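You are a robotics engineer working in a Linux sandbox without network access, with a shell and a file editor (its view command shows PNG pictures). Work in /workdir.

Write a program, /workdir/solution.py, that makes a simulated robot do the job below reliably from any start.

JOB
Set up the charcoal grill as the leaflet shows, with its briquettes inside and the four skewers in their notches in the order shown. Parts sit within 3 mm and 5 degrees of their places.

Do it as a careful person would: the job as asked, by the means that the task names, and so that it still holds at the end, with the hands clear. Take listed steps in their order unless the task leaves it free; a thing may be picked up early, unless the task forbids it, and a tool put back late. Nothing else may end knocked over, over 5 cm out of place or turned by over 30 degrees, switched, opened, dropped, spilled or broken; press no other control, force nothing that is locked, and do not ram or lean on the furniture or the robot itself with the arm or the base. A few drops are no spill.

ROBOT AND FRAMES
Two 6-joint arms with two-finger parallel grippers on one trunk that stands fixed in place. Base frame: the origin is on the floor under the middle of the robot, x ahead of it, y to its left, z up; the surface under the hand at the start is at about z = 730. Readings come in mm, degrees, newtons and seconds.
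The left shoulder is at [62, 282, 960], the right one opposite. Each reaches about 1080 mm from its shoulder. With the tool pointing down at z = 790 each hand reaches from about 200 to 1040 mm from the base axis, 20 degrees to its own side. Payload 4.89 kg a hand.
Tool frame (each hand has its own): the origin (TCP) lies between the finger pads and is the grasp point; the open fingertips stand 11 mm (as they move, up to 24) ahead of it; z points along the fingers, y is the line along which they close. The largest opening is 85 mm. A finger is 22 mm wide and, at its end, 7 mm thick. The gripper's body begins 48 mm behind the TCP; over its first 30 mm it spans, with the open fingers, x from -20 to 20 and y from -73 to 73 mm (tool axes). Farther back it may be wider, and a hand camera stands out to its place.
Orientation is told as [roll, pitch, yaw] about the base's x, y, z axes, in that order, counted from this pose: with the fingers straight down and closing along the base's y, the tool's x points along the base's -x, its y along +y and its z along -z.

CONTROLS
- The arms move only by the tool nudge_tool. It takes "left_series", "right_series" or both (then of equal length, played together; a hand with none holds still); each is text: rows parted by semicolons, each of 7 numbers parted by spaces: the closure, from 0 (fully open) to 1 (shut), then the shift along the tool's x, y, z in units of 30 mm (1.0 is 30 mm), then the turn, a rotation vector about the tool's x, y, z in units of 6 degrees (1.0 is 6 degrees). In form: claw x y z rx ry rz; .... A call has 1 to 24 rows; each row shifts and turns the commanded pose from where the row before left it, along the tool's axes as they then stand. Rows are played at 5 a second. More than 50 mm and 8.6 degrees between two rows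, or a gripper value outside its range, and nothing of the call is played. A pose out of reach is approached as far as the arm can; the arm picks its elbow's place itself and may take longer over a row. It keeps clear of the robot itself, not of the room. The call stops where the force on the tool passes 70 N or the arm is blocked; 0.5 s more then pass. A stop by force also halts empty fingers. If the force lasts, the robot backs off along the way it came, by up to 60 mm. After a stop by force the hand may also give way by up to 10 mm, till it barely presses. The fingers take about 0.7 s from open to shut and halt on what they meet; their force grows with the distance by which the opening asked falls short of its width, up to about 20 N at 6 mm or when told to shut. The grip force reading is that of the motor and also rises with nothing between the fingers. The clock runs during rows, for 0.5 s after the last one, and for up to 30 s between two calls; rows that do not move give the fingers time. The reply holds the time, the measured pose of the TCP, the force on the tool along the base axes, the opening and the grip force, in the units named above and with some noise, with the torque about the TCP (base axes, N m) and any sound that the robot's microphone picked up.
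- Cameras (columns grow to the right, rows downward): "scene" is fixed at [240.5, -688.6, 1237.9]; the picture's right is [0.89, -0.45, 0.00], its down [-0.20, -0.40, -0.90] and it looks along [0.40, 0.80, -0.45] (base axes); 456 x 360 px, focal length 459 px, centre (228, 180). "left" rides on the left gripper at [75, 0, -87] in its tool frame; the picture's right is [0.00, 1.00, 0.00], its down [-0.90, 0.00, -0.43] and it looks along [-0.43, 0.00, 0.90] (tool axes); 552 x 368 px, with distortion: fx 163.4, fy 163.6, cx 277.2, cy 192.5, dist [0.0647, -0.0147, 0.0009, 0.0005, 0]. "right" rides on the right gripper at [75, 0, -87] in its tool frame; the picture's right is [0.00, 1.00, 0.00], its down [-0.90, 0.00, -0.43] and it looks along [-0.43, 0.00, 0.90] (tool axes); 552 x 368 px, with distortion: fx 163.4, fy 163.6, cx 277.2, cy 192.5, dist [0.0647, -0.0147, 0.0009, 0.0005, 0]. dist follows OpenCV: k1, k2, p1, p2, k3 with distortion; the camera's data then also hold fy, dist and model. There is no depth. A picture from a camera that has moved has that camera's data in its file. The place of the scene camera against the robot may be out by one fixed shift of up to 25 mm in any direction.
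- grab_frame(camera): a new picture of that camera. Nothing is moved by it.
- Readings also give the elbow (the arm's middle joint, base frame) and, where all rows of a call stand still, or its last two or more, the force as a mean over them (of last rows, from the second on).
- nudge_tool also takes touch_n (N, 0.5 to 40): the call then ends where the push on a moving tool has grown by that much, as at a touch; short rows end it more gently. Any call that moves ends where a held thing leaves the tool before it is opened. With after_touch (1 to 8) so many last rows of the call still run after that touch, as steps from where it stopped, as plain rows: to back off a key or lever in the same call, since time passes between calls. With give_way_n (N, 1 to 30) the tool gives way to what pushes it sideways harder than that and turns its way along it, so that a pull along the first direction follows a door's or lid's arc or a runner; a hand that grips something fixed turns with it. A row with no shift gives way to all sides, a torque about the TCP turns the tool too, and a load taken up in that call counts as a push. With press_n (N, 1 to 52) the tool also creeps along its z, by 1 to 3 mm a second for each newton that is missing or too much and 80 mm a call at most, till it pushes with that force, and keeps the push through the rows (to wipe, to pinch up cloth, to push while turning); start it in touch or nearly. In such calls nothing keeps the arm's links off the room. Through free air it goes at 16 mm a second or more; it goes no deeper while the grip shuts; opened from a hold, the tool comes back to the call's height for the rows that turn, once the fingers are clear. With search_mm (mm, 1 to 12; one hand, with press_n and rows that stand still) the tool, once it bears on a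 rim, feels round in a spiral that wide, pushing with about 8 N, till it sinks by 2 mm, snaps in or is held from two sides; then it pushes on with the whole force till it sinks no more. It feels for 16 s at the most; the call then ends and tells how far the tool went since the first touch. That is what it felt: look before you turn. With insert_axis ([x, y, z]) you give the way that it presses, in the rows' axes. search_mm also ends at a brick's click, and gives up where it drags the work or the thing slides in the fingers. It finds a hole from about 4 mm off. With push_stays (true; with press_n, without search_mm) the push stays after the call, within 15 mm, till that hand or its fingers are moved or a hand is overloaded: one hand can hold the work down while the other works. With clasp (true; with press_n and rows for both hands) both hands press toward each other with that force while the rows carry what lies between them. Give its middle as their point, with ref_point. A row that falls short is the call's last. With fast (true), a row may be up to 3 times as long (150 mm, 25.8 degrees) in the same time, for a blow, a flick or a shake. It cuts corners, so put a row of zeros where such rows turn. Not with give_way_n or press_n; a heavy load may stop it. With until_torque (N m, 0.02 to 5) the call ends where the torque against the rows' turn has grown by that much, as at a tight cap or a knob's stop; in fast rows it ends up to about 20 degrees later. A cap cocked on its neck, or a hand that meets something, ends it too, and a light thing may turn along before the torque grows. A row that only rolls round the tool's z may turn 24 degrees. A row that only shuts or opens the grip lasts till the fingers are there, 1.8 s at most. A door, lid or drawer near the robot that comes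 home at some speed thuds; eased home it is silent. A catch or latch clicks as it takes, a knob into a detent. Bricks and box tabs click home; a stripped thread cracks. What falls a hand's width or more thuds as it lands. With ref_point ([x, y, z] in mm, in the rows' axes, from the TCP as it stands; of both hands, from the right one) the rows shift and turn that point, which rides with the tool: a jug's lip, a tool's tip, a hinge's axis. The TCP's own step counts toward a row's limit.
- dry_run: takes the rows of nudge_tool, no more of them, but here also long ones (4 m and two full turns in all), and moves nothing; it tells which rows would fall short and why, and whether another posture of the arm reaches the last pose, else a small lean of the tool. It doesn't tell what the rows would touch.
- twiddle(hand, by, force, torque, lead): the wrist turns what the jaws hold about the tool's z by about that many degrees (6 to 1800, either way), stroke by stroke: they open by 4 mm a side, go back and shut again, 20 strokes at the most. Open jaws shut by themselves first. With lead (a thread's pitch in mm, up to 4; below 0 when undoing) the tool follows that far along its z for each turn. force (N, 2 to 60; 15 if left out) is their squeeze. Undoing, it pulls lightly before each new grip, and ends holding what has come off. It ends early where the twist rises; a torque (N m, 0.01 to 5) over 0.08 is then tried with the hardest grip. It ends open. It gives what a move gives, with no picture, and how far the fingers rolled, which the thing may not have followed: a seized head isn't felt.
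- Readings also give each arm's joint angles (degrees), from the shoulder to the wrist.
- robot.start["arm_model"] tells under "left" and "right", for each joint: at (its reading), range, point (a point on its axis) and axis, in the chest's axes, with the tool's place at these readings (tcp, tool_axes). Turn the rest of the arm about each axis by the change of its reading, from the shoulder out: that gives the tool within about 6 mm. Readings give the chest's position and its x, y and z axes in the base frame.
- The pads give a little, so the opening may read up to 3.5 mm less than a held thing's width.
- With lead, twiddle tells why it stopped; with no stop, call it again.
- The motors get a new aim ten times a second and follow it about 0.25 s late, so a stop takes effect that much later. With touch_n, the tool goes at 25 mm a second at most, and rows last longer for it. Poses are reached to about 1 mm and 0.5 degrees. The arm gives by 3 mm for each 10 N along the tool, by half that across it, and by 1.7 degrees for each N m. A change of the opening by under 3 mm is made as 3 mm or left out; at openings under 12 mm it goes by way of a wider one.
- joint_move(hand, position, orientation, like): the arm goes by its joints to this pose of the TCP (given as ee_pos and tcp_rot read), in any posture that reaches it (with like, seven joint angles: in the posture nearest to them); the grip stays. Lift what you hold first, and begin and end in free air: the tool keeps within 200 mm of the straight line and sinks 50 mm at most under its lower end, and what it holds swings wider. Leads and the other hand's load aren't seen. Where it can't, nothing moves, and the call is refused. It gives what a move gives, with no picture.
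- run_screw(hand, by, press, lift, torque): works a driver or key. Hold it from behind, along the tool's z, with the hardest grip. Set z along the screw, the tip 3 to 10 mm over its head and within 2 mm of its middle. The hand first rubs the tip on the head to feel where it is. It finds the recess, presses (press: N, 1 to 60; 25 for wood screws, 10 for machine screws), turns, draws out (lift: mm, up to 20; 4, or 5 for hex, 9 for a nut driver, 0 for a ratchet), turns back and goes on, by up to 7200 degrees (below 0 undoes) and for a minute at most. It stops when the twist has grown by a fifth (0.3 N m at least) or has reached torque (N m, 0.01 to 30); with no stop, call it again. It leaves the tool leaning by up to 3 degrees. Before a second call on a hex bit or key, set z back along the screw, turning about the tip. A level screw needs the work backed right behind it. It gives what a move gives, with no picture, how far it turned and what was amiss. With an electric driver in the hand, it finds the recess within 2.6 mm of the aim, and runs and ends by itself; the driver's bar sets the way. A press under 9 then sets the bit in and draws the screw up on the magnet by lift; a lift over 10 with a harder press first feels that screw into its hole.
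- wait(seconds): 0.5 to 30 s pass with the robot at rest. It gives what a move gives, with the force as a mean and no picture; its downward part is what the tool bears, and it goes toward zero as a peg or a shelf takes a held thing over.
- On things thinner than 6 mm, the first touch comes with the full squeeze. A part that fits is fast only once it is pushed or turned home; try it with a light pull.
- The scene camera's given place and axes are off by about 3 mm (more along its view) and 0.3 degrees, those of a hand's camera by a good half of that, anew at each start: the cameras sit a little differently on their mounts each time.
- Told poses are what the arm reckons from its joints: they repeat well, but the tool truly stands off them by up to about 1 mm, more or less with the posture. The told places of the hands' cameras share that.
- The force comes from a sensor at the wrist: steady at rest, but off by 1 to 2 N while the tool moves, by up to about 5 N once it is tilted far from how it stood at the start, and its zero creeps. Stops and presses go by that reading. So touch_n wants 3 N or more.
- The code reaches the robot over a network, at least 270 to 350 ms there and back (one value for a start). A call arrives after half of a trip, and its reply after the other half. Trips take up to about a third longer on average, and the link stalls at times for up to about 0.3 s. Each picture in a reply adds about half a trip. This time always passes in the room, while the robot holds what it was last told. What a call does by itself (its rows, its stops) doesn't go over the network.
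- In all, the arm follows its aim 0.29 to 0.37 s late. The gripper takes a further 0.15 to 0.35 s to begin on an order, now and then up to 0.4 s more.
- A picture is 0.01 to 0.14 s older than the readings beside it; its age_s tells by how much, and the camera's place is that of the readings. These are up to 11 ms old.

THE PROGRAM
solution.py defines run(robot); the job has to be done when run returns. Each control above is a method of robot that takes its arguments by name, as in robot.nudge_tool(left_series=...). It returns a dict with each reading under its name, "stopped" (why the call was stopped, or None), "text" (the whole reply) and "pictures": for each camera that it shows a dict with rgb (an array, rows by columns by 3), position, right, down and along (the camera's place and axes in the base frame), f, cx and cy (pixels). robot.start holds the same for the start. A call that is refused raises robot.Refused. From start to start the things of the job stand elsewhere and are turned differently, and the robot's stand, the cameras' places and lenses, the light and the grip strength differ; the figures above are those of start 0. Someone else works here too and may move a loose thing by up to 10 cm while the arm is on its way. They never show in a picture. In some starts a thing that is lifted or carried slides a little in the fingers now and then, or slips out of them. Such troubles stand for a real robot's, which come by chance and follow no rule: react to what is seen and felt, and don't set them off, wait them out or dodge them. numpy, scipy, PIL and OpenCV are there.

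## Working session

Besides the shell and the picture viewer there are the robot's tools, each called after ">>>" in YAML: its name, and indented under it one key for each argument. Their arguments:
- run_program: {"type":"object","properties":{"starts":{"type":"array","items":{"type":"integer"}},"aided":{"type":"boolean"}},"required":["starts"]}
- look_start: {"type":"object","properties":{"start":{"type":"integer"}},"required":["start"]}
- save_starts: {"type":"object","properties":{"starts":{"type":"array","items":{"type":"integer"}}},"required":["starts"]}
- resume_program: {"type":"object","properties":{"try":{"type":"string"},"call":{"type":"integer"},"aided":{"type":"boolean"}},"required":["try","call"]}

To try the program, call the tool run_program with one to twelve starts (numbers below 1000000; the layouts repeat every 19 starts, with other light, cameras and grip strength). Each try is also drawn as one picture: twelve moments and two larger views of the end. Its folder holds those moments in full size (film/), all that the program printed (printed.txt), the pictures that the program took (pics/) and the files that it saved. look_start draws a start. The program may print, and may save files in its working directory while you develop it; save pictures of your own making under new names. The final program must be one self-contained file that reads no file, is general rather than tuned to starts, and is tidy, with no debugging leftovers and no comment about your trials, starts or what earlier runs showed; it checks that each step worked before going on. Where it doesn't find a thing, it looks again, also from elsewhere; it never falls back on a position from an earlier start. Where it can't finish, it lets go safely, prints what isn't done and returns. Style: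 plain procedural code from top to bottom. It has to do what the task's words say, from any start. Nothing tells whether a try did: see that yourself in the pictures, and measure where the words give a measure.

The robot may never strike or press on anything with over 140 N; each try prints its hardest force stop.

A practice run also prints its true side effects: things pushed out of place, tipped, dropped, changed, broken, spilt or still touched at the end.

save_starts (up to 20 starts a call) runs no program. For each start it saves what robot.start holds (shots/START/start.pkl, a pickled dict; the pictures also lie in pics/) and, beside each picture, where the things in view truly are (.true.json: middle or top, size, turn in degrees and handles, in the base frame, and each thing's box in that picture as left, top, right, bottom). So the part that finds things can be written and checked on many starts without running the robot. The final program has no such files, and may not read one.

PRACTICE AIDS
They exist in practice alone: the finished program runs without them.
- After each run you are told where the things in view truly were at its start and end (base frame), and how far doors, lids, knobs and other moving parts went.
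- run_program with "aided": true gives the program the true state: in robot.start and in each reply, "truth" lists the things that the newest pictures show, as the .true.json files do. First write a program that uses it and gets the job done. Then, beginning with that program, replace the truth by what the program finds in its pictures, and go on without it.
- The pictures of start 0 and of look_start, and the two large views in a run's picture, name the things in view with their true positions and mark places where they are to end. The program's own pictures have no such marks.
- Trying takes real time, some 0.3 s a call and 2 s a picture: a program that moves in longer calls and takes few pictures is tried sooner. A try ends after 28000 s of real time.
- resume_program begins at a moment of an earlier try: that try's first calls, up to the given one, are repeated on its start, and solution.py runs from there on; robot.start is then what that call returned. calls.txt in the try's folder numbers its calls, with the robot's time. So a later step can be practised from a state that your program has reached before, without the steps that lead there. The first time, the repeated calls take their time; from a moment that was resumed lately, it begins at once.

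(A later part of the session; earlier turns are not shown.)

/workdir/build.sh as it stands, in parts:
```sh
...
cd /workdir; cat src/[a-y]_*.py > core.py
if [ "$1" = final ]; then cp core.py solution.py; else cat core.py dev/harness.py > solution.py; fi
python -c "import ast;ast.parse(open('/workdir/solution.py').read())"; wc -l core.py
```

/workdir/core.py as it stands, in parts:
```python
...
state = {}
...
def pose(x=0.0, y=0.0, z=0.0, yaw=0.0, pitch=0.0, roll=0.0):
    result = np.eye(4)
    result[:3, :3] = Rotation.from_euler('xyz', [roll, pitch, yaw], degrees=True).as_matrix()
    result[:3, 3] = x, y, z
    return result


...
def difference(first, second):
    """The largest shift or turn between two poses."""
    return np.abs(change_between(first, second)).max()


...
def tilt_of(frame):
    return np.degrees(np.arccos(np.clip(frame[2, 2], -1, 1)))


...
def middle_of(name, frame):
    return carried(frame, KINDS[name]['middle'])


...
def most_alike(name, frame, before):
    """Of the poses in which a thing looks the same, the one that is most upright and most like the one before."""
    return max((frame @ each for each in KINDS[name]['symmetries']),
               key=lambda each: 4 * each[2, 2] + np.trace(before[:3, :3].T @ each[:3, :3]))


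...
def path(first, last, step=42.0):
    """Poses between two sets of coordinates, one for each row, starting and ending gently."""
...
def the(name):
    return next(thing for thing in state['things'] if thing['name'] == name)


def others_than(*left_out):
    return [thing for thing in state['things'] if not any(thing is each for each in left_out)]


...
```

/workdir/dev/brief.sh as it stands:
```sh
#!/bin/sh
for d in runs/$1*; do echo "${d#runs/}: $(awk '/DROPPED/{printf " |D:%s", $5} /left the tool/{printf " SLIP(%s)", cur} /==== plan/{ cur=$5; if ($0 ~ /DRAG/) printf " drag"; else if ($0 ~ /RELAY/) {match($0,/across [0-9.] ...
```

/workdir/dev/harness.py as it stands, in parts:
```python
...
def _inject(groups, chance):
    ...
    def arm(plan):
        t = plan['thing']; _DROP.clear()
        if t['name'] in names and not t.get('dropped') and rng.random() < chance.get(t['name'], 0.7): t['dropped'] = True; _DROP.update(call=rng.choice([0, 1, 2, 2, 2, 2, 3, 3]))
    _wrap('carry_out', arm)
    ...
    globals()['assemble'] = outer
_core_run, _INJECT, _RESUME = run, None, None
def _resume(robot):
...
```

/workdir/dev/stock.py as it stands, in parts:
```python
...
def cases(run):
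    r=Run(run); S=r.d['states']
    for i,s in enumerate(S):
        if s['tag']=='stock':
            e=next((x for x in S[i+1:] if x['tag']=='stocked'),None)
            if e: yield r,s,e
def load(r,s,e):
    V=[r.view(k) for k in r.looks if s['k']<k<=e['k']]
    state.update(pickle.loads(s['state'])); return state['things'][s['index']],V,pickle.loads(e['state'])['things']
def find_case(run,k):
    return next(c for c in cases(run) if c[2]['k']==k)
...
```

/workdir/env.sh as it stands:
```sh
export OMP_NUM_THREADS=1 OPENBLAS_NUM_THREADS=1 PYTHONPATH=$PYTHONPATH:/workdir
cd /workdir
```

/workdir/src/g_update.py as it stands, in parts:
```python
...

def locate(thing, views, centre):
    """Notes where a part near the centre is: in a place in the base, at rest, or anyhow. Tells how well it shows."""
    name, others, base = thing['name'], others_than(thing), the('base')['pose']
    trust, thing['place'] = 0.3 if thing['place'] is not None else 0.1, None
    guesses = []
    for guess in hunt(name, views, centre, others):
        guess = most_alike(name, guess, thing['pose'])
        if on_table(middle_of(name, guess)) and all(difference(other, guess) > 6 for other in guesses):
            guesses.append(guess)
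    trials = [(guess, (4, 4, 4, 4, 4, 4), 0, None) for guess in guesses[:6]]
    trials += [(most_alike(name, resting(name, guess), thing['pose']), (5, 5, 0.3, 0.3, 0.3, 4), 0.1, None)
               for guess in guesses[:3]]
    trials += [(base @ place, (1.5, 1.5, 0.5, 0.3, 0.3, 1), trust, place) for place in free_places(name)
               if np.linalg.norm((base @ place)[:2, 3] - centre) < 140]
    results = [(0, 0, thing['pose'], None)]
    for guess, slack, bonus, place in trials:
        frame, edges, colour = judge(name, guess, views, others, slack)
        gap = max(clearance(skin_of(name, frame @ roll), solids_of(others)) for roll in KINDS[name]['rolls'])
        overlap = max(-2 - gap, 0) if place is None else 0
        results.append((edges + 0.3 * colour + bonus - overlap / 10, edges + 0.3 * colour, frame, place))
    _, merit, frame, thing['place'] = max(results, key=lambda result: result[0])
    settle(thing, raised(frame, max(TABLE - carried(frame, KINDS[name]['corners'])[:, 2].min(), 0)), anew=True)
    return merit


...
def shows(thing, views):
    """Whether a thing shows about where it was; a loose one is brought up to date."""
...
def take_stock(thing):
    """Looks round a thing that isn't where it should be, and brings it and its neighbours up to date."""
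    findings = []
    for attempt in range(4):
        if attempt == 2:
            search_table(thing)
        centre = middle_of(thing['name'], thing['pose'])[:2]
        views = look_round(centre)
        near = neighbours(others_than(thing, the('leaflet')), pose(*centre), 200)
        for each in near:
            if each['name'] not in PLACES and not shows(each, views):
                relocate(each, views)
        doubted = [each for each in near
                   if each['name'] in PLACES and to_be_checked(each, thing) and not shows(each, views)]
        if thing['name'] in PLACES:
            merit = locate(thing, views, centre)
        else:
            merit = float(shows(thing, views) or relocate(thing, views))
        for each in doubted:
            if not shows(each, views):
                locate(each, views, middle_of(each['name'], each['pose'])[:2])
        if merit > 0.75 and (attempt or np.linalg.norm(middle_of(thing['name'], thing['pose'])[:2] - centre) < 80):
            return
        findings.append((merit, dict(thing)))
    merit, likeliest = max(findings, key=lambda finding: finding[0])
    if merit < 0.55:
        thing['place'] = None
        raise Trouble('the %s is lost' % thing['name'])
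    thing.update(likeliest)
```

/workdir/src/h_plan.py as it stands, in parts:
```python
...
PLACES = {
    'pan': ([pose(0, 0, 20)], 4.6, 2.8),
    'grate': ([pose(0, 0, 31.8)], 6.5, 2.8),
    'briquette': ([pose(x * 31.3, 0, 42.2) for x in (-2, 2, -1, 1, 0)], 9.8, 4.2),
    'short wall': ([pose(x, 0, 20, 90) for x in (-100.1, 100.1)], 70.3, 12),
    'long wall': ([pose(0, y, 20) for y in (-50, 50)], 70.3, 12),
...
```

```bash
cd /workdir && . ./env.sh && python - <<'E'
from dev.sub import sub
sub('dev/harness.py',("rng.choice([0, 1, 2, 2, 2, 2, 3, 3])","rng.choice(_CALLS)"),("_core_run, _INJECT, _RESUME = run, None, None","_core_run, _INJECT, _RESUME, _CALLS = run, None, None, [0, 1, 2, 2, 2, 2, 3, 3]"))
sub('src/g_update.py',
('''def locate(thing, views, centre):
    """Notes where a part near the centre is: in a place in the base, at rest, or anyhow. Tells how well it shows."""
    name, others, base = thing['name'], others_than(thing), the('base')['pose']
''','''def locate(thing, views, centre, others):
    """Notes where a part near the centre is: in a place in the base, at rest, or anyhow. Tells how well it shows."""
    name, base = thing['name'], the('base')['pose']
'''),
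('''    trials += [(most_alike(name, resting''','''    trials += [(thing['pose'] @ pose(roll=lean), (4, 4, 4, 4, 4, 4), 0, None) for lean in range(-24, 25, 8)
               if 'wall' in name]
    trials += [(most_alike(name, resting'''),
('''        if thing['name'] in PLACES:
            merit = locate(thing, views, centre)
''','''        twins = [each for each in doubted if each['name'] == thing['name'] and each['place'] is None]
        if thing['name'] in PLACES:
            merit = locate(thing, views, centre, others_than(thing, *twins))
'''),
('''            if not shows(each, views):
                locate(each, views, middle_of(each['name'], each['pose'])[:2])
''','''            if any(each is twin for twin in twins) or not shows(each, views):
                locate(each, views, middle_of(each['name'], each['pose'])[:2], others_than(each))
'''))
E
cat > dev/restock.py <<'E'
"""Repeats the first round of a logged take_stock with the current code. Arguments: RUN:K (K = call at which it ended)."""
from dev.stock import *
import dev.lab as L
def terr(v,x):
    T=[t for t in v['truth'] or [] if NAMES.get(t['name'])==x['name']]
    if not T: return '?'
    c=middle_of(x['name'],x['pose']); t=min(T,key=lambda t:np.linalg.norm(t['centre']-c)); return '%.1f mm tilt %d/%.0f'%(np.linalg.norm(t['centre']-c),t['tilt'],tilt_of(x['pose']))
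class Stop(Exception): pass
def restock(r,s,e):
    t,V,after=load(r,s,e); rounds=[V[:4]]; before=[x['pose'].copy() for x in state['things']]
    def lr(c):
        if not rounds: raise Stop
        return rounds.pop()
    L.look_round=lr; t0=time.time(); more=''
    try: take_stock(t)
    except Stop: more='MORE'
    print(os.path.basename(r.dir),e['k'],more,'%.0fs'%(time.time()-t0),'; '.join('%s %s%s'%(x['name'],terr(V[3],x),' placed'*(x['place'] is not None)) for x,b in zip(state['things'],before) if x['name'] in PLACES and (x is t or difference(b,x['pose'])>3)),flush=True)
    return t,V
if __name__=='__main__':
    for a in sys.argv[1:]:
        if ':' in a: run,k=a.split(':'); restock(*find_case(run,int(k)))
        else:
            for r,s,e in cases(os.path.basename(a)):
                if 'wall' in pickle.loads(s['state'])['things'][s['index']]['name']: restock(r,s,e)
E
python dev/restock.py 026_start603:356 026_start603:388 026_start603:434
```

```text
026_start603 356  12s long wall 2.3 mm tilt 44/51; long wall 2.9 mm tilt 16/13
026_start603 388  12s long wall 6.6 mm tilt 44/54; long wall 2.0 mm tilt 16/15
026_start603 434 MORE 6s long wall 19.2 mm tilt 16/15
```

```bash
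cd /workdir && . ./env.sh && python - <<'E'
from dev.sub import sub
sub('src/g_update.py',
('''        for each in doubted:
            if any(each is twin for twin in twins) or not shows(each, views):
                locate(each, views, middle_of(each['name'], each['pose'])[:2], others_than(each))
''','''        for each in twins + [thing] * bool(twins):
            merit = locate(each, views, centre, others_than(each))
        for each in doubted:
            if not shows(each, views):
                locate(each, views, middle_of(each['name'], each['pose'])[:2], others_than(each))
'''))
E
python dev/restock.py 026_start603:356 026_start603:388; (python dev/restock.py runs/021_start40[0-5] runs/022* > tmp/o1 & python dev/restock.py runs/021_start40[6-9] runs/021_start41* runs/023* runs/019* > tmp/o2; wait); cat tmp/o1 tmp/o2
```

```text
026_start603 356  21s long wall 1.9 mm tilt 44/45; long wall 2.9 mm tilt 16/13
026_start603 388  19s long wall 8.3 mm tilt 44/44; long wall 1.7 mm tilt 16/15
Still running in the background as job /tmp/bash_jobs.1000/81ccdd11bca4 (pid 11011).
```

```bash
cd /workdir && cat tmp/o1 tmp/o2
```

```text
021_start400 265  12s short wall 0.5 mm tilt 57/56
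021_start400 308  7s short wall 0.6 mm tilt 0/0
021_start400 354  7s long wall 1.1 mm tilt 0/0
021_start400 403  7s long wall 0.5 mm tilt 0/0 placed
021_start401 206  6s short wall 0.5 mm tilt 0/0
021_start401 250  6s short wall 0.8 mm tilt 0/0 placed
021_start401 298  6s long wall 1.7 mm tilt 0/0
021_start401 347  7s long wall 1.0 mm tilt 0/0 placed
021_start402 251  7s short wall 1.0 mm tilt 0/0
021_start402 304 MORE 10s short wall 1.3 mm tilt 180/0
021_start402 369  7s long wall 1.8 mm tilt 0/0
021_start402 416  7s long wall 0.6 mm tilt 8/9
021_start403 268  6s short wall 0.4 mm tilt 21/21
021_start403 310  7s short wall 0.2 mm tilt 0/0
021_start403 378  8s long wall 1.0 mm tilt 88/87
021_start403 407  5s long wall 1.1 mm tilt 90/90
021_start403 458  8s long wall 0.8 mm tilt 0/0 placed
021_start404 256  7s short wall 1.0 mm tilt 0/0
021_start404 294  7s short wall 0.3 mm tilt 0/0
021_start404 361  8s long wall 1.2 mm tilt 90/89
021_start404 392  5s long wall 1.0 mm tilt 90/90
021_start404 443  6s long wall 1.5 mm tilt 0/0
021_start405 285  7s short wall 1.2 mm tilt 0/0
021_start405 335  8s short wall 0.8 mm tilt 21/21
021_start405 384  7s long wall 1.2 mm tilt 0/0 placed
021_start405 411  8s long wall 1.6 mm tilt 15/16
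022_start418 309  7s short wall 2.0 mm tilt 88/91
022_start418 336  5s short wall 0.7 mm tilt 90/90
021_start406 272  6s short wall 1.1 mm tilt 21/21
021_start406 322  7s short wall 2.0 mm tilt 21/20
021_start406 371  7s long wall 0.8 mm tilt 0/0 placed
021_start406 407 MORE 7s long wall 0.9 mm tilt 0/1
021_start407 206  6s short wall 1.2 mm tilt 0/0
021_start407 253  7s short wall 1.0 mm tilt 0/0
021_start407 296  6s long wall 1.4 mm tilt 0/0
021_start407 354 MORE 7s long wall 2.3 mm tilt 0/1
021_start408 236  6s short wall 1.5 mm tilt 0/0 placed
021_start408 264  8s short wall 0.8 mm tilt 21/21
021_start408 310  8s long wall 1.1 mm tilt 71/70
021_start408 328  8s long wall 0.9 mm tilt 90/90
021_start408 357  5s long wall 1.1 mm tilt 90/90
021_start408 385  5s long wall 1.7 mm tilt 90/90
021_start408 442  8s long wall ?
021_start408 480 MORE 6s long wall ?
021_start409 238  7s short wall 0.9 mm tilt 0/0
021_start409 282  7s short wall 2.0 mm tilt 15/14
021_start409 330  7s long wall 1.3 mm tilt 0/0
021_start409 374  7s long wall 1.4 mm tilt 0/0
021_start410 263  7s short wall 1.5 mm tilt 21/21
021_start410 307  7s short wall 1.0 mm tilt 0/0
021_start410 352  7s long wall 2.1 mm tilt 0/1
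021_start410 400  7s long wall 1.0 mm tilt 0/0
021_start411 212  12s short wall 4.8 mm tilt 76/73; briquette 114.3 mm tilt 0/0
021_start411 486  10s short wall 0.0 mm tilt 0/0; briquette 122.8 mm tilt 0/0
023_start508 305  7s short wall 3.5 mm tilt 15/16
019_start315 815  32s short wall 1.4 mm tilt 0/0; briquette 12.3 mm tilt 0/0 placed; briquette 12.2 mm tilt 0/0 placed; briquette 12.0 mm tilt 0/0 placed
019_start315 902  26s long wall 1.1 mm tilt 16/16; briquette 11.9 mm tilt 0/0 placed; briquette 11.8 mm tilt 0/0 placed
019_start315 945  24s long wall 1.8 mm tilt 0/0; briquette 11.8 mm tilt 0/0 placed; briquette 11.8 mm tilt 0/0 placed
019_start316 229  6s short wall 1.2 mm tilt 0/0
019_start316 280  7s long wall 8.2 mm tilt 15/0
019_start316 317  19s long wall 1.5 mm tilt 0/0; briquette 0.9 mm tilt 0/0 placed
019_start318 256  7s short wall 3.0 mm tilt 0/1
019_start318 327  7s long wall 2.4 mm tilt 15/15
019_start318 385  12s long wall 2.8 mm tilt 0/1
019_start319 222  7s short wall 1.3 mm tilt 0/0
019_start319 278 MORE 8s short wall 2.0 mm tilt 90/89
019_start319 302  8s long wall 2.4 mm tilt 98/95
019_start319 1097 MORE 28s short wall 42.9 mm tilt 71/21; briquette 0.9 mm tilt 0/0 placed
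019_start319 1127 MORE 36s short wall 51.5 mm tilt 71/74; briquette 1.1 mm tilt 0/0 placed; briquette 0.9 mm tilt 0/0 placed; briquette 0.8 mm tilt 0/0 placed
019_start319 1150 MORE 35s short wall 39.7 mm tilt 71/76; briquette 1.3 mm tilt 0/0 placed; briquette 0.3 mm tilt 0/0 placed
019_start319 1173 MORE 35s short wall 39.1 mm tilt 71/23; briquette 0.8 mm tilt 0/0 placed
019_start319 1196 MORE 35s short wall 29.1 mm tilt 71/64; briquette 0.6 mm tilt 0/0 placed; briquette 0.9 mm tilt 0/0 placed
019_start319 1219 MORE 39s short wall 40.1 mm tilt 71/35; briquette 1.5 mm tilt 0/0 placed; briquette 0.7 mm tilt 0/0 placed
019_start319 1242 MORE 39s short wall 36.2 mm tilt 71/24; briquette 1.5 mm tilt 0/0 placed; briquette 1.3 mm tilt 0/0 placed; briquette 1.5 mm tilt 0/0 placed
019_start319 1277 MORE 50s shallot 3.0 mm tilt 23/1 placed; short wall 42.6 mm tilt 71/19; briquette 1.8 mm tilt 0/0 placed; briquette 1.2 mm tilt 0/0 placed; briquette 1.1 mm tilt 0/0 placed
019_start319 1300 MORE 34s short wall 40.9 mm tilt 71/24; briquette 0.9 mm tilt 0/0 placed
019_start319 1323 MORE 27s short wall 38.8 mm tilt 71/27; briquette 1.4 mm tilt 0/0 placed; briquette 1.1 mm tilt 0/0 placed
019_start320 396  8s short wall 0.9 mm tilt 0/0
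019_start322 322  8s short wall 1.6 mm tilt 117/63
019_start322 347  8s long wall 0.3 mm tilt 13/13
019_start323 587 MORE 7s long wall 217.7 mm tilt 0/90
```

```bash
cd /workdir && . ./env.sh && python - <<'E'
from dev.sub import sub
sub('src/g_update.py',
('''        twins = [each for each in doubted if each['name'] == thing['name'] and each['place'] is None]
        if thing['name'] in PLACES:
            merit = locate(thing, views, centre, others_than(thing, *twins))
''','''        alike = [thing] + [each for each in doubted if each['name'] == thing['name'] and each['place'] is None]
        for index, each in enumerate(alike if len(alike) > 1 else []):
            locate(each, views, centre, others_than(*alike[index:]))
        if thing['name'] in PLACES:
            merit = locate(thing, views, centre, others_than(thing))
'''),
('''        for each in twins + [thing] * bool(twins):
            merit = locate(each, views, centre, others_than(each))
''',''),
('''    """Looks round a thing that isn't where it should be, and brings it and its neighbours up to date."""
''','''    """Looks round a thing that isn't where it should be, and brings it and its neighbours up to date.

    Loose parts of its own kind that have moved too are first told from it one by one.
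    """
'''))
E
./build.sh && cat >> solution.py <<'E'
_INJECT = ([['short wall', 'long wall']], {'short wall': 0.5, 'long wall': 0.8}); _CALLS = [1, 1, 1, 2]
STEPS = ['short wall', 'long wall']
E
```

```text
1656 core.py
```

>>> run_program:
  starts: [700,701,702,703,704,705,706,707,708,709,710,711]
  aided: true

```text
start 700: the program ran to its end; ended at 766 s after 288 calls; force stops 0; side effects: none; picture: runs/027_start700/film.png
truly, at the start (base frame, mm): grill base middle [669.0, 100.0, 781.0], turned -89.0 degrees; ash pan middle [610.0, 321.0, 739.0], turned 103.0 degrees; fire grate middle [741.0, 364.0, 740.0], turned -88.0 degrees; charcoal briquette middle [827.0, 403.0, 742.0], turned -47.0 degrees; charcoal briquette middle [897.0, 318.0, 742.0], turned -173.0 degrees; charcoal briquette middle [624.0, 495.0, 742.0], turned 134.0 degrees; charcoal briquette middle [930.0, 504.0, 742.0], turned 91.0 degrees; charcoal briquette middle [829.0, 480.0, 742.0], turned -78.0 degrees; long clay wall middle [831.0, 95.0, 773.0], turned -94.0 degrees; short clay wall middle [795.0, 158.0, 773.0], turned -94.0 degrees; long clay wall middle [871.0, 92.0, 773.0], turned -94.0 degrees; short clay wall middle [787.0, 38.0, 773.0], turned -94.0 degrees; notched rail middle [777.0, -193.0, 739.0], turned -89.0 degrees; notched rail middle [958.0, -159.0, 739.0], turned -74.0 degrees; tomato skewer middle [641.0, -227.0, 758.0], turned -73.0 degrees; shallot skewer middle [604.0, -108.0, 758.0], turned -73.0 degrees
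truly, at the end (base frame, mm): grill base middle [669.0, 100.0, 781.0], turned -89.0 degrees; ash pan middle [610.0, 321.0, 739.0], turned 103.0 degrees; fire grate middle [741.0, 364.0, 740.0], turned -88.0 degrees; charcoal briquette middle [827.0, 403.0, 742.0], turned -47.0 degrees; charcoal briquette middle [897.0, 318.0, 742.0], turned -173.0 degrees; charcoal briquette middle [624.0, 495.0, 742.0], turned 134.0 degrees; charcoal briquette middle [930.0, 504.0, 742.0], turned 91.0 degrees; charcoal briquette middle [829.0, 480.0, 742.0], turned -78.0 degrees; long clay wall middle [620.0, 99.0, 785.0], turned -89.0 degrees; short clay wall middle [672.0, -1.0, 785.0], turned -180.0 degrees; long clay wall middle [719.0, 101.0, 785.0], turned -89.0 degrees; short clay wall middle [667.0, 199.0, 785.0], turned 1.0 degrees; notched rail middle [777.0, -193.0, 739.0], turned -89.0 degrees; notched rail middle [958.0, -159.0, 739.0], turned -74.0 degrees; tomato skewer middle [641.0, -227.0, 758.0], turned -73.0 degrees; shallot skewer middle [604.0, -108.0, 758.0], turned -73.0 degrees

start 701: the program ran to its end; ended at 458 s after 187 calls; force stops 0; side effects: none; picture: runs/027_start701/film.png
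truly, at the start (base frame, mm): grill base middle [670.0, 107.0, 781.0], turned -89.0 degrees; ash pan middle [597.0, 405.0, 739.0], turned 75.0 degrees; fire grate middle [803.0, 499.0, 740.0], turned 151.0 degrees; charcoal briquette middle [710.0, 341.0, 742.0], turned -71.0 degrees; charcoal briquette middle [817.0, 326.0, 742.0], turned -126.0 degrees; charcoal briquette middle [700.0, 265.0, 742.0], turned -108.0 degrees; charcoal briquette middle [886.0, 350.0, 742.0], turned -174.0 degrees; long clay wall middle [825.0, 110.0, 773.0], turned -90.0 degrees; short clay wall middle [785.0, 170.0, 773.0], turned -90.0 degrees; long clay wall middle [865.0, 110.0, 773.0], turned -90.0 degrees; short clay wall middle [785.0, 50.0, 773.0], turned -90.0 degrees; notched rail middle [785.0, -145.0, 739.0], turned -90.0 degrees; notched rail middle [852.0, -174.0, 739.0], turned -84.0 degrees; tomato skewer middle [671.0, -193.0, 758.0], turned -92.0 degrees; shallot skewer middle [675.0, -69.0, 758.0], turned -92.0 degrees; garlic skewer middle [670.0, -256.0, 758.0], turned -92.0 degrees
truly, at the end (base frame, mm): grill base middle [670.0, 107.0, 781.0], turned -89.0 degrees; ash pan middle [597.0, 405.0, 739.0], turned 75.0 degrees; fire grate middle [803.0, 499.0, 740.0], turned 151.0 degrees; charcoal briquette middle [710.0, 341.0, 742.0], turned -71.0 degrees; charcoal briquette middle [817.0, 326.0, 742.0], turned -126.0 degrees; charcoal briquette middle [700.0, 265.0, 742.0], turned -108.0 degrees; charcoal briquette middle [886.0, 350.0, 742.0], turned -174.0 degrees; charcoal briquette middle [916.0, 168.0, 742.0], turned -176.0 degrees; long clay wall middle [720.0, 108.0, 785.0], turned -88.0 degrees; short clay wall middle [672.0, 7.0, 785.0],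 turned -179.0 degrees; long clay wall middle [619.0, 107.0, 785.0], turned -89.0 degrees; short clay wall middle [666.0, 208.0, 785.0], turned 1.0 degrees; notched rail middle [785.0, -145.0, 739.0], turned -90.0 degrees; notched rail middle [852.0, -174.0, 739.0], turned -84.0 degrees; tomato skewer middle [671.0, -193.0, 758.0], turned -92.0 degrees; shallot skewer middle [675.0, -69.0, 758.0], turned -92.0 degrees

start 702: the program ran to its end; ended at 967 s after 333 calls; force stops 0; side effects: none; picture: runs/027_start702/film.png
truly, at the start (base frame, mm): grill base middle [655.0, 216.0, 781.0], turned -77.0 degrees; ash pan middle [605.0, 445.0, 739.0], turned -90.0 degrees; fire grate middle [773.0, 473.0, 740.0], turned -115.0 degrees; charcoal briquette middle [515.0, 401.0, 742.0], turned 95.0 degrees; charcoal briquette middle [893.0, 452.0, 742.0], turned 47.0 degrees; charcoal briquette middle [536.0, 584.0, 742.0], turned -27.0 degrees; charcoal briquette middle [608.0, 607.0, 742.0], turned -67.0 degrees; charcoal briquette middle [820.0, 642.0, 742.0], turned -146.0 degrees; long clay wall middle [859.0, 199.0, 773.0], turned -100.0 degrees; short clay wall middle [831.0, 266.0, 773.0], turned -100.0 degrees; long clay wall middle [899.0, 192.0, 773.0], turned -100.0 degrees; short clay wall middle [809.0, 147.0, 773.0], turned -100.0 degrees; notched rail middle [768.0, -55.0, 739.0], turned -85.0 degrees; notched rail middle [880.0, -86.0, 739.0], turned -103.0 degrees; tomato skewer middle [596.0, -116.0, 758.0], turned -96.0 degrees; shallot skewer middle [609.0, 7.0, 758.0], turned -96.0 degrees
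truly, at the end (base frame, mm): grill base middle [655.0, 216.0, 781.0], turned -77.0 degrees; ash pan middle [605.0, 445.0, 739.0], turned -90.0 degrees; fire grate middle [773.0, 473.0, 740.0], turned -115.0 degrees; charcoal briquette middle [515.0, 401.0, 742.0], turned 95.0 degrees; charcoal briquette middle [893.0, 452.0, 742.0], turned 47.0 degrees; charcoal briquette middle [608.0, 607.0, 742.0], turned -67.0 degrees; charcoal briquette middle [820.0, 642.0, 742.0], turned -146.0 degrees; long clay wall middle [703.0, 226.0, 785.0], turned -77.0 degrees; short clay wall middle [632.0, 314.0, 785.0], turned -167.0 degrees; long clay wall middle [605.0, 205.0, 785.0], turned 103.0 degrees; short clay wall middle [678.0, 118.0, 785.0], turned -167.0 degrees; notched rail middle [768.0, -55.0, 739.0], turned -85.0 degrees; notched rail middle [880.0, -86.0, 739.0], turned -103.0 degrees; tomato skewer middle [596.0, -116.0, 758.0], turned -96.0 degrees; shallot skewer middle [610.0, 6.0, 758.0], turned -96.0 degrees; garlic skewer middle [590.0, -179.0, 758.0], turned -96.0 degrees

start 703: the program ran to its end; ended at 456 s after 186 calls; force stops 0; side effects: none; picture: runs/027_start703/film.png
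truly, at the start (base frame, mm): grill base middle [573.0, 102.0, 781.0], turned -92.0 degrees; ash pan middle [435.0, 304.0, 739.0], turned 95.0 degrees; fire grate middle [583.0, 450.0, 740.0], turned 67.0 degrees; charcoal briquette middle [647.0, -148.0, 742.0], turned 74.0 degrees; charcoal briquette middle [755.0, 392.0, 742.0], turned 50.0 degrees; charcoal briquette middle [861.0, 439.0, 742.0], turned 138.0 degrees; charcoal briquette middle [791.0, 266.0, 742.0], turned 122.0 degrees; charcoal briquette middle [548.0, 268.0, 742.0], turned -115.0 degrees; long clay wall middle [725.0, 110.0, 773.0], turned -90.0 degrees; short clay wall middle [685.0, 170.0, 773.0], turned -90.0 degrees; long clay wall middle [765.0, 110.0, 773.0], turned -90.0 degrees; short clay wall middle [685.0, 50.0, 773.0], turned -90.0 degrees; notched rail middle [823.0, -93.0, 739.0], turned -97.0 degrees; notched rail middle [748.0, -230.0, 739.0], turned -94.0 degrees; tomato skewer middle [510.0, -230.0, 758.0], turned -77.0 degrees; shallot skewer middle [483.0, -109.0, 758.0], turned -77.0 degrees
truly, at the end (base frame, mm): grill base middle [573.0, 102.0, 781.0], turned -92.0 degrees; ash pan middle [435.0, 304.0, 739.0], turned 95.0 degrees; fire grate middle [583.0, 450.0, 740.0], turned 67.0 degrees; charcoal briquette middle [647.0, -148.0, 742.0], turned 74.0 degrees; charcoal briquette middle [755.0, 392.0, 742.0], turned 50.0 degrees; charcoal briquette middle [861.0, 439.0, 742.0], turned 138.0 degrees; charcoal briquette middle [791.0, 266.0, 742.0], turned 122.0 degrees; charcoal briquette middle [548.0, 268.0, 742.0], turned -115.0 degrees; long clay wall middle [623.0, 101.0, 785.0], turned -92.0 degrees; short clay wall middle [570.0, 2.0, 785.0], turned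 178.0 degrees; long clay wall middle [524.0, 105.0, 785.0], turned -92.0 degrees; short clay wall middle [576.0, 203.0, 785.0], turned -2.0 degrees; notched rail middle [823.0, -93.0, 739.0], turned -97.0 degrees; notched rail middle [748.0, -230.0, 739.0], turned -94.0 degrees; tomato skewer middle [510.0, -230.0, 758.0], turned -77.0 degrees; shallot skewer middle [483.0, -109.0, 758.0], turned -77.0 degrees

start 704: the program ran to its end; ended at 606 s after 236 calls; force stops 0; side effects: none; picture: runs/027_start704/film.png
truly, at the start (base frame, mm): grill base middle [524.0, 126.0, 781.0], turned -94.0 degrees; ash pan middle [388.0, 311.0, 739.0], turned -88.0 degrees; fire grate middle [524.0, 391.0, 740.0], turned -116.0 degrees; charcoal briquette middle [679.0, 447.0, 742.0], turned -2.0 degrees; charcoal briquette middle [842.0, 513.0, 742.0], turned 119.0 degrees; charcoal briquette middle [689.0, 334.0, 742.0], turned 142.0 degrees; charcoal briquette middle [721.0, 261.0, 742.0], turned 90.0 degrees; charcoal briquette middle [783.0, 151.0, 742.0], turned 114.0 degrees; long clay wall middle [675.0, 110.0, 773.0], turned -90.0 degrees; short clay wall middle [635.0, 170.0, 773.0], turned -90.0 degrees; long clay wall middle [715.0, 110.0, 773.0], turned -90.0 degrees; short clay wall middle [635.0, 50.0, 773.0], turned -90.0 degrees; notched rail middle [634.0, -149.0, 739.0], turned -91.0 degrees; notched rail middle [689.0, -178.0, 739.0], turned -82.0 degrees; tomato skewer middle [495.0, -229.0, 758.0], turned -75.0 degrees; shallot skewer middle [463.0, -109.0, 758.0], turned -75.0 degrees
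truly, at the end (base frame, mm): grill base middle [524.0, 126.0, 781.0], turned -94.0 degrees; ash pan middle [388.0, 311.0, 739.0], turned -88.0 degrees; fire grate middle [524.0, 391.0, 740.0], turned -116.0 degrees; charcoal briquette middle [679.0, 447.0, 742.0], turned -2.0 degrees; charcoal briquette middle [842.0, 513.0, 742.0], turned 119.0 degrees; charcoal briquette middle [689.0, 334.0, 742.0], turned 142.0 degrees; charcoal briquette middle [721.0, 261.0, 742.0], turned 90.0 degrees; charcoal briquette middle [783.0, 151.0, 742.0], turned 114.0 degrees; long clay wall middle [574.0, 123.0, 785.0], turned -94.0 degrees; short clay wall middle [530.0, 226.0, 785.0], turned -4.0 degrees; long clay wall middle [474.0, 129.0, 785.0], turned -94.0 degrees; short clay wall middle [517.0, 26.0, 785.0], turned -4.0 degrees; notched rail middle [634.0, -149.0, 739.0], turned -91.0 degrees; notched rail middle [689.0, -178.0, 739.0], turned -82.0 degrees; tomato skewer middle [495.0, -229.0, 758.0], turned -75.0 degrees; shallot skewer middle [463.0, -109.0, 758.0], turned -75.0 degrees

start 705: the program ran to its end; ended at 733 s after 277 calls; force stops 0; side effects: none; picture: runs/027_start705/film.png
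truly, at the start (base frame, mm): grill base middle [563.0, 195.0, 781.0], turned -85.0 degrees; ash pan middle [477.0, 429.0, 739.0], turned -124.0 degrees; fire grate middle [617.0, 527.0, 740.0], turned -95.0 degrees; charcoal briquette middle [438.0, 274.0, 742.0], turned 33.0 degrees; charcoal briquette middle [880.0, 508.0, 742.0], turned -155.0 degrees; charcoal briquette middle [614.0, 388.0, 742.0], turned 42.0 degrees; charcoal briquette middle [820.0, 490.0, 742.0], turned 16.0 degrees; charcoal briquette middle [723.0, 477.0, 742.0], turned 67.0 degrees; long clay wall middle [752.0, 239.0, 773.0], turned -72.0 degrees; short clay wall middle [696.0, 284.0, 773.0], turned -72.0 degrees; long clay wall middle [791.0, 251.0, 773.0], turned -72.0 degrees; short clay wall middle [732.0, 169.0, 773.0], turned -72.0 degrees; notched rail middle [699.0, -111.0, 739.0], turned -79.0 degrees; notched rail middle [854.0, -139.0, 739.0], turned 88.0 degrees; tomato skewer middle [540.0, -151.0, 758.0], turned -64.0 degrees; shallot skewer middle [486.0, -40.0, 758.0], turned -64.0 degrees
truly, at the end (base frame, mm): grill base middle [563.0, 195.0, 781.0], turned -85.0 degrees; ash pan middle [477.0, 429.0, 739.0], turned -124.0 degrees; fire grate middle [617.0, 527.0, 740.0], turned -95.0 degrees; charcoal briquette middle [438.0, 274.0, 742.0], turned 33.0 degrees; charcoal briquette middle [880.0, 508.0, 742.0], turned -155.0 degrees; charcoal briquette middle [614.0, 388.0, 742.0], turned 42.0 degrees; charcoal briquette middle [820.0, 490.0, 742.0], turned 16.0 degrees; charcoal briquette middle [723.0, 477.0, 742.0], turned 67.0 degrees; long clay wall middle [614.0, 198.0, 785.0], turned -85.0 degrees; short clay wall middle [572.0, 95.0, 785.0], turned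 -175.0 degrees; long clay wall middle [513.0, 190.0, 785.0], turned -85.0 degrees; short clay wall middle [554.0, 294.0, 785.0], turned 5.0 degrees; notched rail middle [699.0, -111.0, 739.0], turned -79.0 degrees; notched rail middle [854.0, -139.0, 739.0], turned 88.0 degrees; tomato skewer middle [540.0, -151.0, 758.0], turned -64.0 degrees; shallot skewer middle [486.0, -40.0, 758.0], turned -64.0 degrees

start 706: the program ran to its end; ended at 714 s after 262 calls; force stops 0; side effects: none; picture: runs/027_start706/film.png
truly, at the start (base frame, mm): grill base middle [659.0, 151.0, 781.0], turned 82.0 degrees; ash pan middle [596.0, 406.0, 739.0], turned 90.0 degrees; fire grate middle [715.0, 389.0, 740.0], turned -98.0 degrees; charcoal briquette middle [843.0, 529.0, 742.0], turned 136.0 degrees; charcoal briquette middle [832.0, 382.0, 742.0], turned 102.0 degrees; charcoal briquette middle [956.0, 196.0, 742.0], turned -168.0 degrees; charcoal briquette middle [933.0, 395.0, 742.0], turned -100.0 degrees; charcoal briquette middle [991.0, 540.0, 742.0], turned -41.0 degrees; long clay wall middle [847.0, 200.0, 773.0], turned -93.0 degrees; short clay wall middle [810.0, 262.0, 773.0], turned -93.0 degrees; long clay wall middle [887.0, 198.0, 773.0], turned -93.0 degrees; short clay wall middle [804.0, 142.0, 773.0], turned -93.0 degrees; notched rail middle [819.0, -123.0, 739.0], turned -103.0 degrees; notched rail middle [974.0, -144.0, 739.0], turned -79.0 degrees; tomato skewer middle [664.0, -140.0, 758.0], turned -91.0 degrees; shallot skewer middle [666.0, -16.0, 758.0], turned -91.0 degrees
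truly, at the end (base frame, mm): grill base middle [659.0, 151.0, 781.0], turned 82.0 degrees; ash pan middle [596.0, 406.0, 739.0], turned 90.0 degrees; fire grate middle [715.0, 389.0, 740.0], turned -98.0 degrees; charcoal briquette middle [843.0, 529.0, 742.0], turned 136.0 degrees; charcoal briquette middle [832.0, 382.0, 742.0], turned 102.0 degrees; charcoal briquette middle [956.0, 196.0, 742.0], turned -168.0 degrees; charcoal briquette middle [933.0, 395.0, 742.0], turned -100.0 degrees; charcoal briquette middle [991.0, 540.0, 742.0], turned -41.0 degrees; long clay wall middle [710.0, 144.0, 785.0], turned -98.0 degrees; short clay wall middle [673.0, 251.0, 785.0], turned -8.0 degrees; long clay wall middle [610.0, 159.0, 785.0], turned -99.0 degrees; short clay wall middle [645.0, 52.0, 785.0], turned 172.0 degrees; notched rail middle [819.0, -123.0, 739.0], turned -103.0 degrees; notched rail middle [974.0, -144.0, 739.0], turned -79.0 degrees; tomato skewer middle [664.0, -140.0, 758.0], turned -91.0 degrees; shallot skewer middle [666.0, -16.0, 758.0], turned -91.0 degrees

start 707: the program ran to its end; ended at 528 s after 209 calls; force stops 0; side effects: none; picture: runs/027_start707/film.png
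truly, at the start (base frame, mm): grill base middle [519.0, 124.0, 781.0], turned 23.0 degrees; ash pan middle [443.0, 396.0, 739.0], turned 93.0 degrees; fire grate middle [560.0, 349.0, 740.0], turned -103.0 degrees; charcoal briquette middle [795.0, 372.0, 742.0], turned 172.0 degrees; charcoal briquette middle [723.0, 359.0, 742.0], turned -22.0 degrees; charcoal briquette middle [696.0, 467.0, 742.0], turned 100.0 degrees; charcoal briquette middle [737.0, 274.0, 742.0], turned -106.0 degrees; charcoal briquette middle [649.0, 541.0, 742.0], turned -174.0 degrees; long clay wall middle [764.0, 96.0, 773.0], turned -92.0 degrees; short clay wall middle [726.0, 158.0, 773.0], turned -92.0 degrees; long clay wall middle [804.0, 95.0, 773.0], turned -92.0 degrees; short clay wall middle [722.0, 38.0, 773.0], turned -92.0 degrees; notched rail middle [685.0, -146.0, 739.0], turned -83.0 degrees; notched rail middle [836.0, -169.0, 739.0], turned -109.0 degrees; tomato skewer middle [553.0, -157.0, 758.0], turned -89.0 degrees; shallot skewer middle [550.0, -33.0, 758.0], turned -89.0 degrees
truly, at the end (base frame, mm): grill base middle [519.0, 124.0, 781.0], turned 23.0 degrees; ash pan middle [443.0, 396.0, 739.0], turned 93.0 degrees; fire grate middle [560.0, 349.0, 740.0], turned -103.0 degrees; charcoal briquette middle [795.0, 372.0, 742.0], turned 172.0 degrees; charcoal briquette middle [723.0, 359.0, 742.0], turned -22.0 degrees; charcoal briquette middle [696.0, 467.0, 742.0], turned 100.0 degrees; charcoal briquette middle [737.0, 274.0, 742.0], turned -106.0 degrees; charcoal briquette middle [649.0, 541.0, 742.0], turned -174.0 degrees; long clay wall middle [539.0, 78.0, 785.0], turned -157.0 degrees; short clay wall middle [611.0, 164.0, 785.0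], turned -67.0 degrees; long clay wall middle [499.0, 170.0, 785.0], turned -157.0 degrees; short clay wall middle [427.0, 86.0, 785.0], turned -67.0 degrees; notched rail middle [685.0, -146.0, 739.0], turned -83.0 degrees; notched rail middle [836.0, -169.0, 739.0], turned -109.0 degrees; tomato skewer middle [553.0, -157.0, 758.0], turned -89.0 degrees; shallot skewer middle [550.0, -33.0, 758.0], turned -89.0 degrees

start 708: the program ran to its end; ended at 441 s after 185 calls; force stops 0; side effects: none; picture: runs/027_start708/film.png
truly, at the start (base frame, mm): grill base middle [625.0, 128.0, 781.0], turned -93.0 degrees; ash pan middle [512.0, 478.0, 739.0], turned 106.0 degrees; fire grate middle [665.0, 366.0, 740.0], turned -90.0 degrees; charcoal briquette middle [499.0, 263.0, 742.0], turned -137.0 degrees; charcoal briquette middle [846.0, 513.0, 742.0], turned -12.0 degrees; charcoal briquette middle [764.0, 464.0, 742.0], turned 161.0 degrees; charcoal briquette middle [652.0, 539.0, 742.0], turned 109.0 degrees; charcoal briquette middle [837.0, 364.0, 742.0], turned -33.0 degrees; long clay wall middle [803.0, 200.0, 773.0], turned -82.0 degrees; short clay wall middle [756.0, 254.0, 773.0], turned -82.0 degrees; long clay wall middle [843.0, 205.0, 773.0], turned -82.0 degrees; short clay wall middle [772.0, 135.0, 773.0], turned -82.0 degrees; notched rail middle [878.0, -145.0, 739.0], turned 98.0 degrees; notched rail middle [741.0, -131.0, 739.0], turned 128.0 degrees; tomato skewer middle [528.0, -182.0, 758.0], turned -95.0 degrees; shallot skewer middle [539.0, -58.0, 758.0], turned -95.0 degrees
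truly, at the end (base frame, mm): grill base middle [625.0, 128.0, 781.0], turned -93.0 degrees; ash pan middle [512.0, 478.0, 739.0], turned 106.0 degrees; fire grate middle [665.0, 366.0, 740.0], turned -90.0 degrees; charcoal briquette middle [499.0, 263.0, 742.0], turned -137.0 degrees; charcoal briquette middle [846.0, 513.0, 742.0], turned -12.0 degrees; charcoal briquette middle [764.0, 464.0, 742.0], turned 161.0 degrees; charcoal briquette middle [652.0, 539.0, 742.0], turned 109.0 degrees; charcoal briquette middle [837.0, 364.0, 742.0], turned -33.0 degrees; long clay wall middle [676.0, 126.0, 785.0], turned -93.0 degrees; short clay wall middle [620.0, 28.0, 785.0], turned 177.0 degrees; long clay wall middle [575.0, 131.0, 785.0], turned -93.0 degrees; short clay wall middle [631.0, 228.0, 785.0], turned -3.0 degrees; notched rail middle [878.0, -145.0, 739.0], turned 98.0 degrees; notched rail middle [741.0, -131.0, 739.0], turned 128.0 degrees; tomato skewer middle [528.0, -182.0, 758.0], turned -95.0 degrees; shallot skewer middle [539.0, -58.0, 758.0], turned -95.0 degrees

start 709: the program ran to its end; ended at 553 s after 216 calls; force stops 0; side effects: none; picture: runs/027_start709/film.png
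truly, at the start (base frame, mm): grill base middle [683.0, 177.0, 781.0], turned -90.0 degrees; ash pan middle [556.0, 410.0, 739.0], turned -85.0 degrees; fire grate middle [663.0, 407.0, 740.0], turned -96.0 degrees; charcoal briquette middle [576.0, 90.0, 742.0], turned 158.0 degrees; charcoal briquette middle [541.0, 264.0, 742.0], turned -171.0 degrees; charcoal briquette middle [876.0, 471.0, 742.0], turned -110.0 degrees; charcoal briquette middle [649.0, 578.0, 742.0], turned -52.0 degrees; charcoal briquette middle [754.0, 543.0, 742.0], turned 0.0 degrees; long clay wall middle [861.0, 171.0, 773.0], turned -70.0 degrees; short clay wall middle [803.0, 213.0, 773.0], turned -70.0 degrees; long clay wall middle [898.0, 185.0, 773.0], turned -70.0 degrees; short clay wall middle [844.0, 101.0, 773.0], turned -70.0 degrees; notched rail middle [775.0, -87.0, 739.0], turned -88.0 degrees; notched rail middle [870.0, -144.0, 739.0], turned 63.0 degrees; tomato skewer middle [624.0, -176.0, 758.0], turned -79.0 degrees; shallot skewer middle [600.0, -54.0, 758.0], turned -79.0 degrees
truly, at the end (base frame, mm): grill base middle [683.0, 177.0, 781.0], turned -90.0 degrees; ash pan middle [556.0, 410.0, 739.0], turned -85.0 degrees; fire grate middle [663.0, 407.0, 740.0], turned -96.0 degrees; charcoal briquette middle [576.0, 90.0, 742.0], turned 158.0 degrees; charcoal briquette middle [541.0, 264.0, 742.0], turned -171.0 degrees; charcoal briquette middle [876.0, 471.0, 742.0], turned -110.0 degrees; charcoal briquette middle [649.0, 578.0, 742.0], turned -52.0 degrees; charcoal briquette middle [754.0, 543.0, 742.0], turned 0.0 degrees; long clay wall middle [733.0, 177.0, 785.0], turned -90.0 degrees; short clay wall middle [682.0, 277.0, 785.0], turned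 -1.0 degrees; long clay wall middle [633.0, 178.0, 785.0], turned -90.0 degrees; short clay wall middle [682.0, 77.0, 785.0], turned -1.0 degrees; notched rail middle [775.0, -87.0, 739.0], turned -88.0 degrees; notched rail middle [870.0, -144.0, 739.0], turned 63.0 degrees; tomato skewer middle [624.0, -176.0, 758.0], turned -79.0 degrees; shallot skewer middle [600.0, -54.0, 758.0], turned -79.0 degrees

start 710: the program ran to its end; ended at 758 s after 290 calls; force stops 0; side effects: none; picture: runs/027_start710/film.png
truly, at the start (base frame, mm): grill base middle [573.0, 115.0, 781.0], turned -121.0 degrees; ash pan middle [547.0, 395.0, 739.0], turned 82.0 degrees; fire grate middle [666.0, 347.0, 740.0], turned -90.0 degrees; charcoal briquette middle [824.0, 368.0, 742.0], turned 60.0 degrees; charcoal briquette middle [827.0, 471.0, 742.0], turned -98.0 degrees; charcoal briquette middle [864.0, 266.0, 742.0], turned -33.0 degrees; charcoal briquette middle [783.0, 541.0, 742.0], turned 126.0 degrees; charcoal briquette middle [709.0, 509.0, 742.0], turned 29.0 degrees; long clay wall middle [821.0, 95.0, 773.0], turned -93.0 degrees; short clay wall middle [784.0, 157.0, 773.0], turned -93.0 degrees; long clay wall middle [861.0, 93.0, 773.0], turned -93.0 degrees; short clay wall middle [778.0, 37.0, 773.0], turned -93.0 degrees; notched rail middle [731.0, -125.0, 739.0], turned -90.0 degrees; notched rail middle [819.0, -161.0, 739.0], turned 110.0 degrees; tomato skewer middle [602.0, -232.0, 758.0], turned -98.0 degrees; shallot skewer middle [619.0, -110.0, 758.0], turned -98.0 degrees
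truly, at the end (base frame, mm): grill base middle [573.0, 115.0, 781.0], turned -121.0 degrees; ash pan middle [547.0, 395.0, 739.0], turned 82.0 degrees; fire grate middle [666.0, 347.0, 740.0], turned -90.0 degrees; charcoal briquette middle [824.0, 368.0, 742.0], turned 60.0 degrees; charcoal briquette middle [827.0, 471.0, 742.0], turned -98.0 degrees; charcoal briquette middle [864.0, 266.0, 742.0], turned -33.0 degrees; charcoal briquette middle [783.0, 541.0, 742.0], turned 126.0 degrees; charcoal briquette middle [709.0, 509.0, 742.0], turned 29.0 degrees; long clay wall middle [617.0, 89.0, 785.0], turned -121.0 degrees; short clay wall middle [522.0, 29.0, 785.0], turned 149.0 degrees; long clay wall middle [530.0, 142.0, 785.0], turned -121.0 degrees; short clay wall middle [625.0, 201.0, 785.0], turned -31.0 degrees; notched rail middle [731.0, -125.0, 739.0], turned -90.0 degrees; notched rail middle [819.0, -161.0, 739.0], turned 110.0 degrees; tomato skewer middle [602.0, -232.0, 758.0], turned -98.0 degrees; shallot skewer middle [619.0, -110.0, 758.0], turned -98.0 degrees

start 711: the program ran to its end; ended at 722 s after 280 calls; force stops 0; side effects: none; picture: runs/027_start711/film.png
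truly, at the start (base frame, mm): grill base middle [516.0, 102.0, 781.0], turned -85.0 degrees; ash pan middle [383.0, 406.0, 739.0], turned -82.0 degrees; fire grate middle [496.0, 344.0, 740.0], turned -90.0 degrees; charcoal briquette middle [390.0, 115.0, 742.0], turned -70.0 degrees; charcoal briquette middle [770.0, 450.0, 742.0], turned 46.0 degrees; charcoal briquette middle [549.0, 494.0, 742.0], turned 36.0 degrees; charcoal briquette middle [629.0, 473.0, 742.0], turned -134.0 degrees; charcoal briquette middle [586.0, 308.0, 742.0], turned 147.0 degrees; long clay wall middle [708.0, 109.0, 773.0], turned -72.0 degrees; short clay wall middle [652.0, 155.0, 773.0], turned -72.0 degrees; long clay wall middle [746.0, 122.0, 773.0], turned -72.0 degrees; short clay wall middle [688.0, 40.0, 773.0], turned -72.0 degrees; notched rail middle [596.0, -183.0, 739.0], turned -78.0 degrees; notched rail middle [700.0, -182.0, 739.0], turned 104.0 degrees; tomato skewer middle [423.0, -208.0, 758.0], turned -87.0 degrees; shallot skewer middle [416.0, -84.0, 758.0], turned -87.0 degrees
truly, at the end (base frame, mm): grill base middle [516.0, 102.0, 781.0], turned -85.0 degrees; ash pan middle [383.0, 406.0, 739.0], turned -82.0 degrees; fire grate middle [496.0, 344.0, 740.0], turned -90.0 degrees; charcoal briquette middle [390.0, 115.0, 742.0], turned -70.0 degrees; charcoal briquette middle [770.0, 450.0, 742.0], turned 46.0 degrees; charcoal briquette middle [549.0, 494.0, 742.0], turned 36.0 degrees; charcoal briquette middle [629.0, 473.0, 742.0], turned -134.0 degrees; charcoal briquette middle [586.0, 308.0, 742.0], turned 147.0 degrees; long clay wall middle [466.0, 98.0, 785.0], turned -85.0 degrees; short clay wall middle [507.0, 201.0, 785.0], turned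 5.0 degrees; long clay wall middle [566.0, 105.0, 785.0], turned -85.0 degrees; short clay wall middle [524.0, 2.0, 785.0], turned 5.0 degrees; notched rail middle [596.0, -183.0, 739.0], turned -78.0 degrees; notched rail middle [700.0, -182.0, 739.0], turned 104.0 degrees; tomato skewer middle [423.0, -208.0, 758.0], turned -87.0 degrees; shallot skewer middle [416.0, -84.0, 758.0], turned -87.0 degrees
```

```bash
cd /workdir && sed -i 's|/blocked/{printf " blk(%s)", cur}|/blocked/{printf " blk(%s)", cur} /insert -> slid/{printf " slid(%s)", cur} /HELD.* False/{printf " H(%s)", cur}|' dev/brief.sh && sh dev/brief.sh 027; grep -h "judge2" runs/027*/log.txt | sed 's/.*judge2 //' | awk '{print}' | sort -t']' -k2 | cut -c1-110 | head -12
```

```text
027_start700:  |D:short |D:long SLIP(long) H(long) H(long) |D:long
027_start701:  |D:long |D:long
027_start702:  |D:short |D:long |D:long drag r70 H(long) r70 H(long)
027_start703:  |D:short |D:long
027_start704:  |D:short |D:long |D:long H(long) slid(long)
027_start705:  |D:short SLIP(short) |D:long H(long) |D:long
027_start706:  |D:short r70 |D:long |D:long
027_start707:  |D:short |D:long |D:long
027_start708:  |D:short |D:long
027_start709:  |D:short |D:long |D:long
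027_start710:  SLIP(short) r70 |D:short H(short) slid(short) |D:long |D:long
027_start711:  |D:short |D:short |D:long |D:long
long wall d [-0.1 0.2 1. -0.2 0.1 -0.2] 0.84 0.64 ERR [-0.6 -0.3 0.4] -0.2 tilt 0/0.3 [605.6 204.4 750.4 -0.3 
long wall d [-1.1 0.2 0.5 -0.4 -0. 0.3] 0.87 0.86 ERR [-1.4 -0.1 -0.1] 0.5 tilt 0/0.3 [540.1 78.8 749.9 -0.2 -
long wall d [-0. 0.4 -0.6 0.5 0.3 -0.2] 0.88 0.66 ERR [0.9 0.2 -1.3] 0.4 tilt 0/0.7 [610.4 158.4 748.7 0.4 0.5
short wall d [0.2 0.1 0.6 -0.4 -0.5 -0.4] 0.88 0.83 ERR [0.6 -0.9 0.1] 0.6 tilt 0/0.8 [671. 0.1 750.1 -0.4 -0.
short wall d [-1.1 0.6 0.6 0.4 0.5 -0. ] 0.89 0.79 ERR [-1. -0.1 0.1] 0.5 tilt 0/0.7 [680.6 77.1 750.1 0.3 0.6
short wall d [0.7 -0.3 0.3 -0.4 -0.6 -0.3] 0.91 0.73 ERR [0.4 -0.1 -0. ] -0.4 tilt 0/0.7 [571.3 95.2 750. -0.3
short wall d [0. -0.2 0.4 0.3 -0.6 0. ] 0.91 0.88 ERR [-0.2 -0.6 -0.6] 0.1 tilt 180/0.8 [524.2 1.7 749.4 0.4 -
long wall d [0.1 1. -0.2 0.5 0.3 0.2] 0.92 0.70 ERR [1.5 0.6 -0.5] 0.5 tilt 0/0.6 [474.8 127.5 749.5 0.6 0.2 -
long wall d [0. 0.8 0.4 0.3 -0.3 -0. ] 0.92 0.80 ERR [-1.4 -0.2 -0.5] -0.0 tilt 0/0.5 [619.9 100.1 749.5 0.3 -
short wall d [-1. -0.1 0.4 0.1 0.8 0.2] 0.92 0.86 ERR [-0. -0.5 -0.1] 0.5 tilt 0/0.9 [610.5 164.3 749.9 0.3 0.
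short wall d [-1.2 -0. 0.6 0.2 0.7 -0.4] 0.92 0.86 ERR [-0.7 0.1 -0.1] -0.1 tilt 0/0.7 [515.9 26.3 750. 0.2 0.
short wall d [-0.9 0.5 0.3 0.2 0.6 -0.1] 0.92 0.88 ERR [0.3 -0.3 -0.1] -0.7 tilt 180/0.6 [644.9 51.8 749.9 0.2
```

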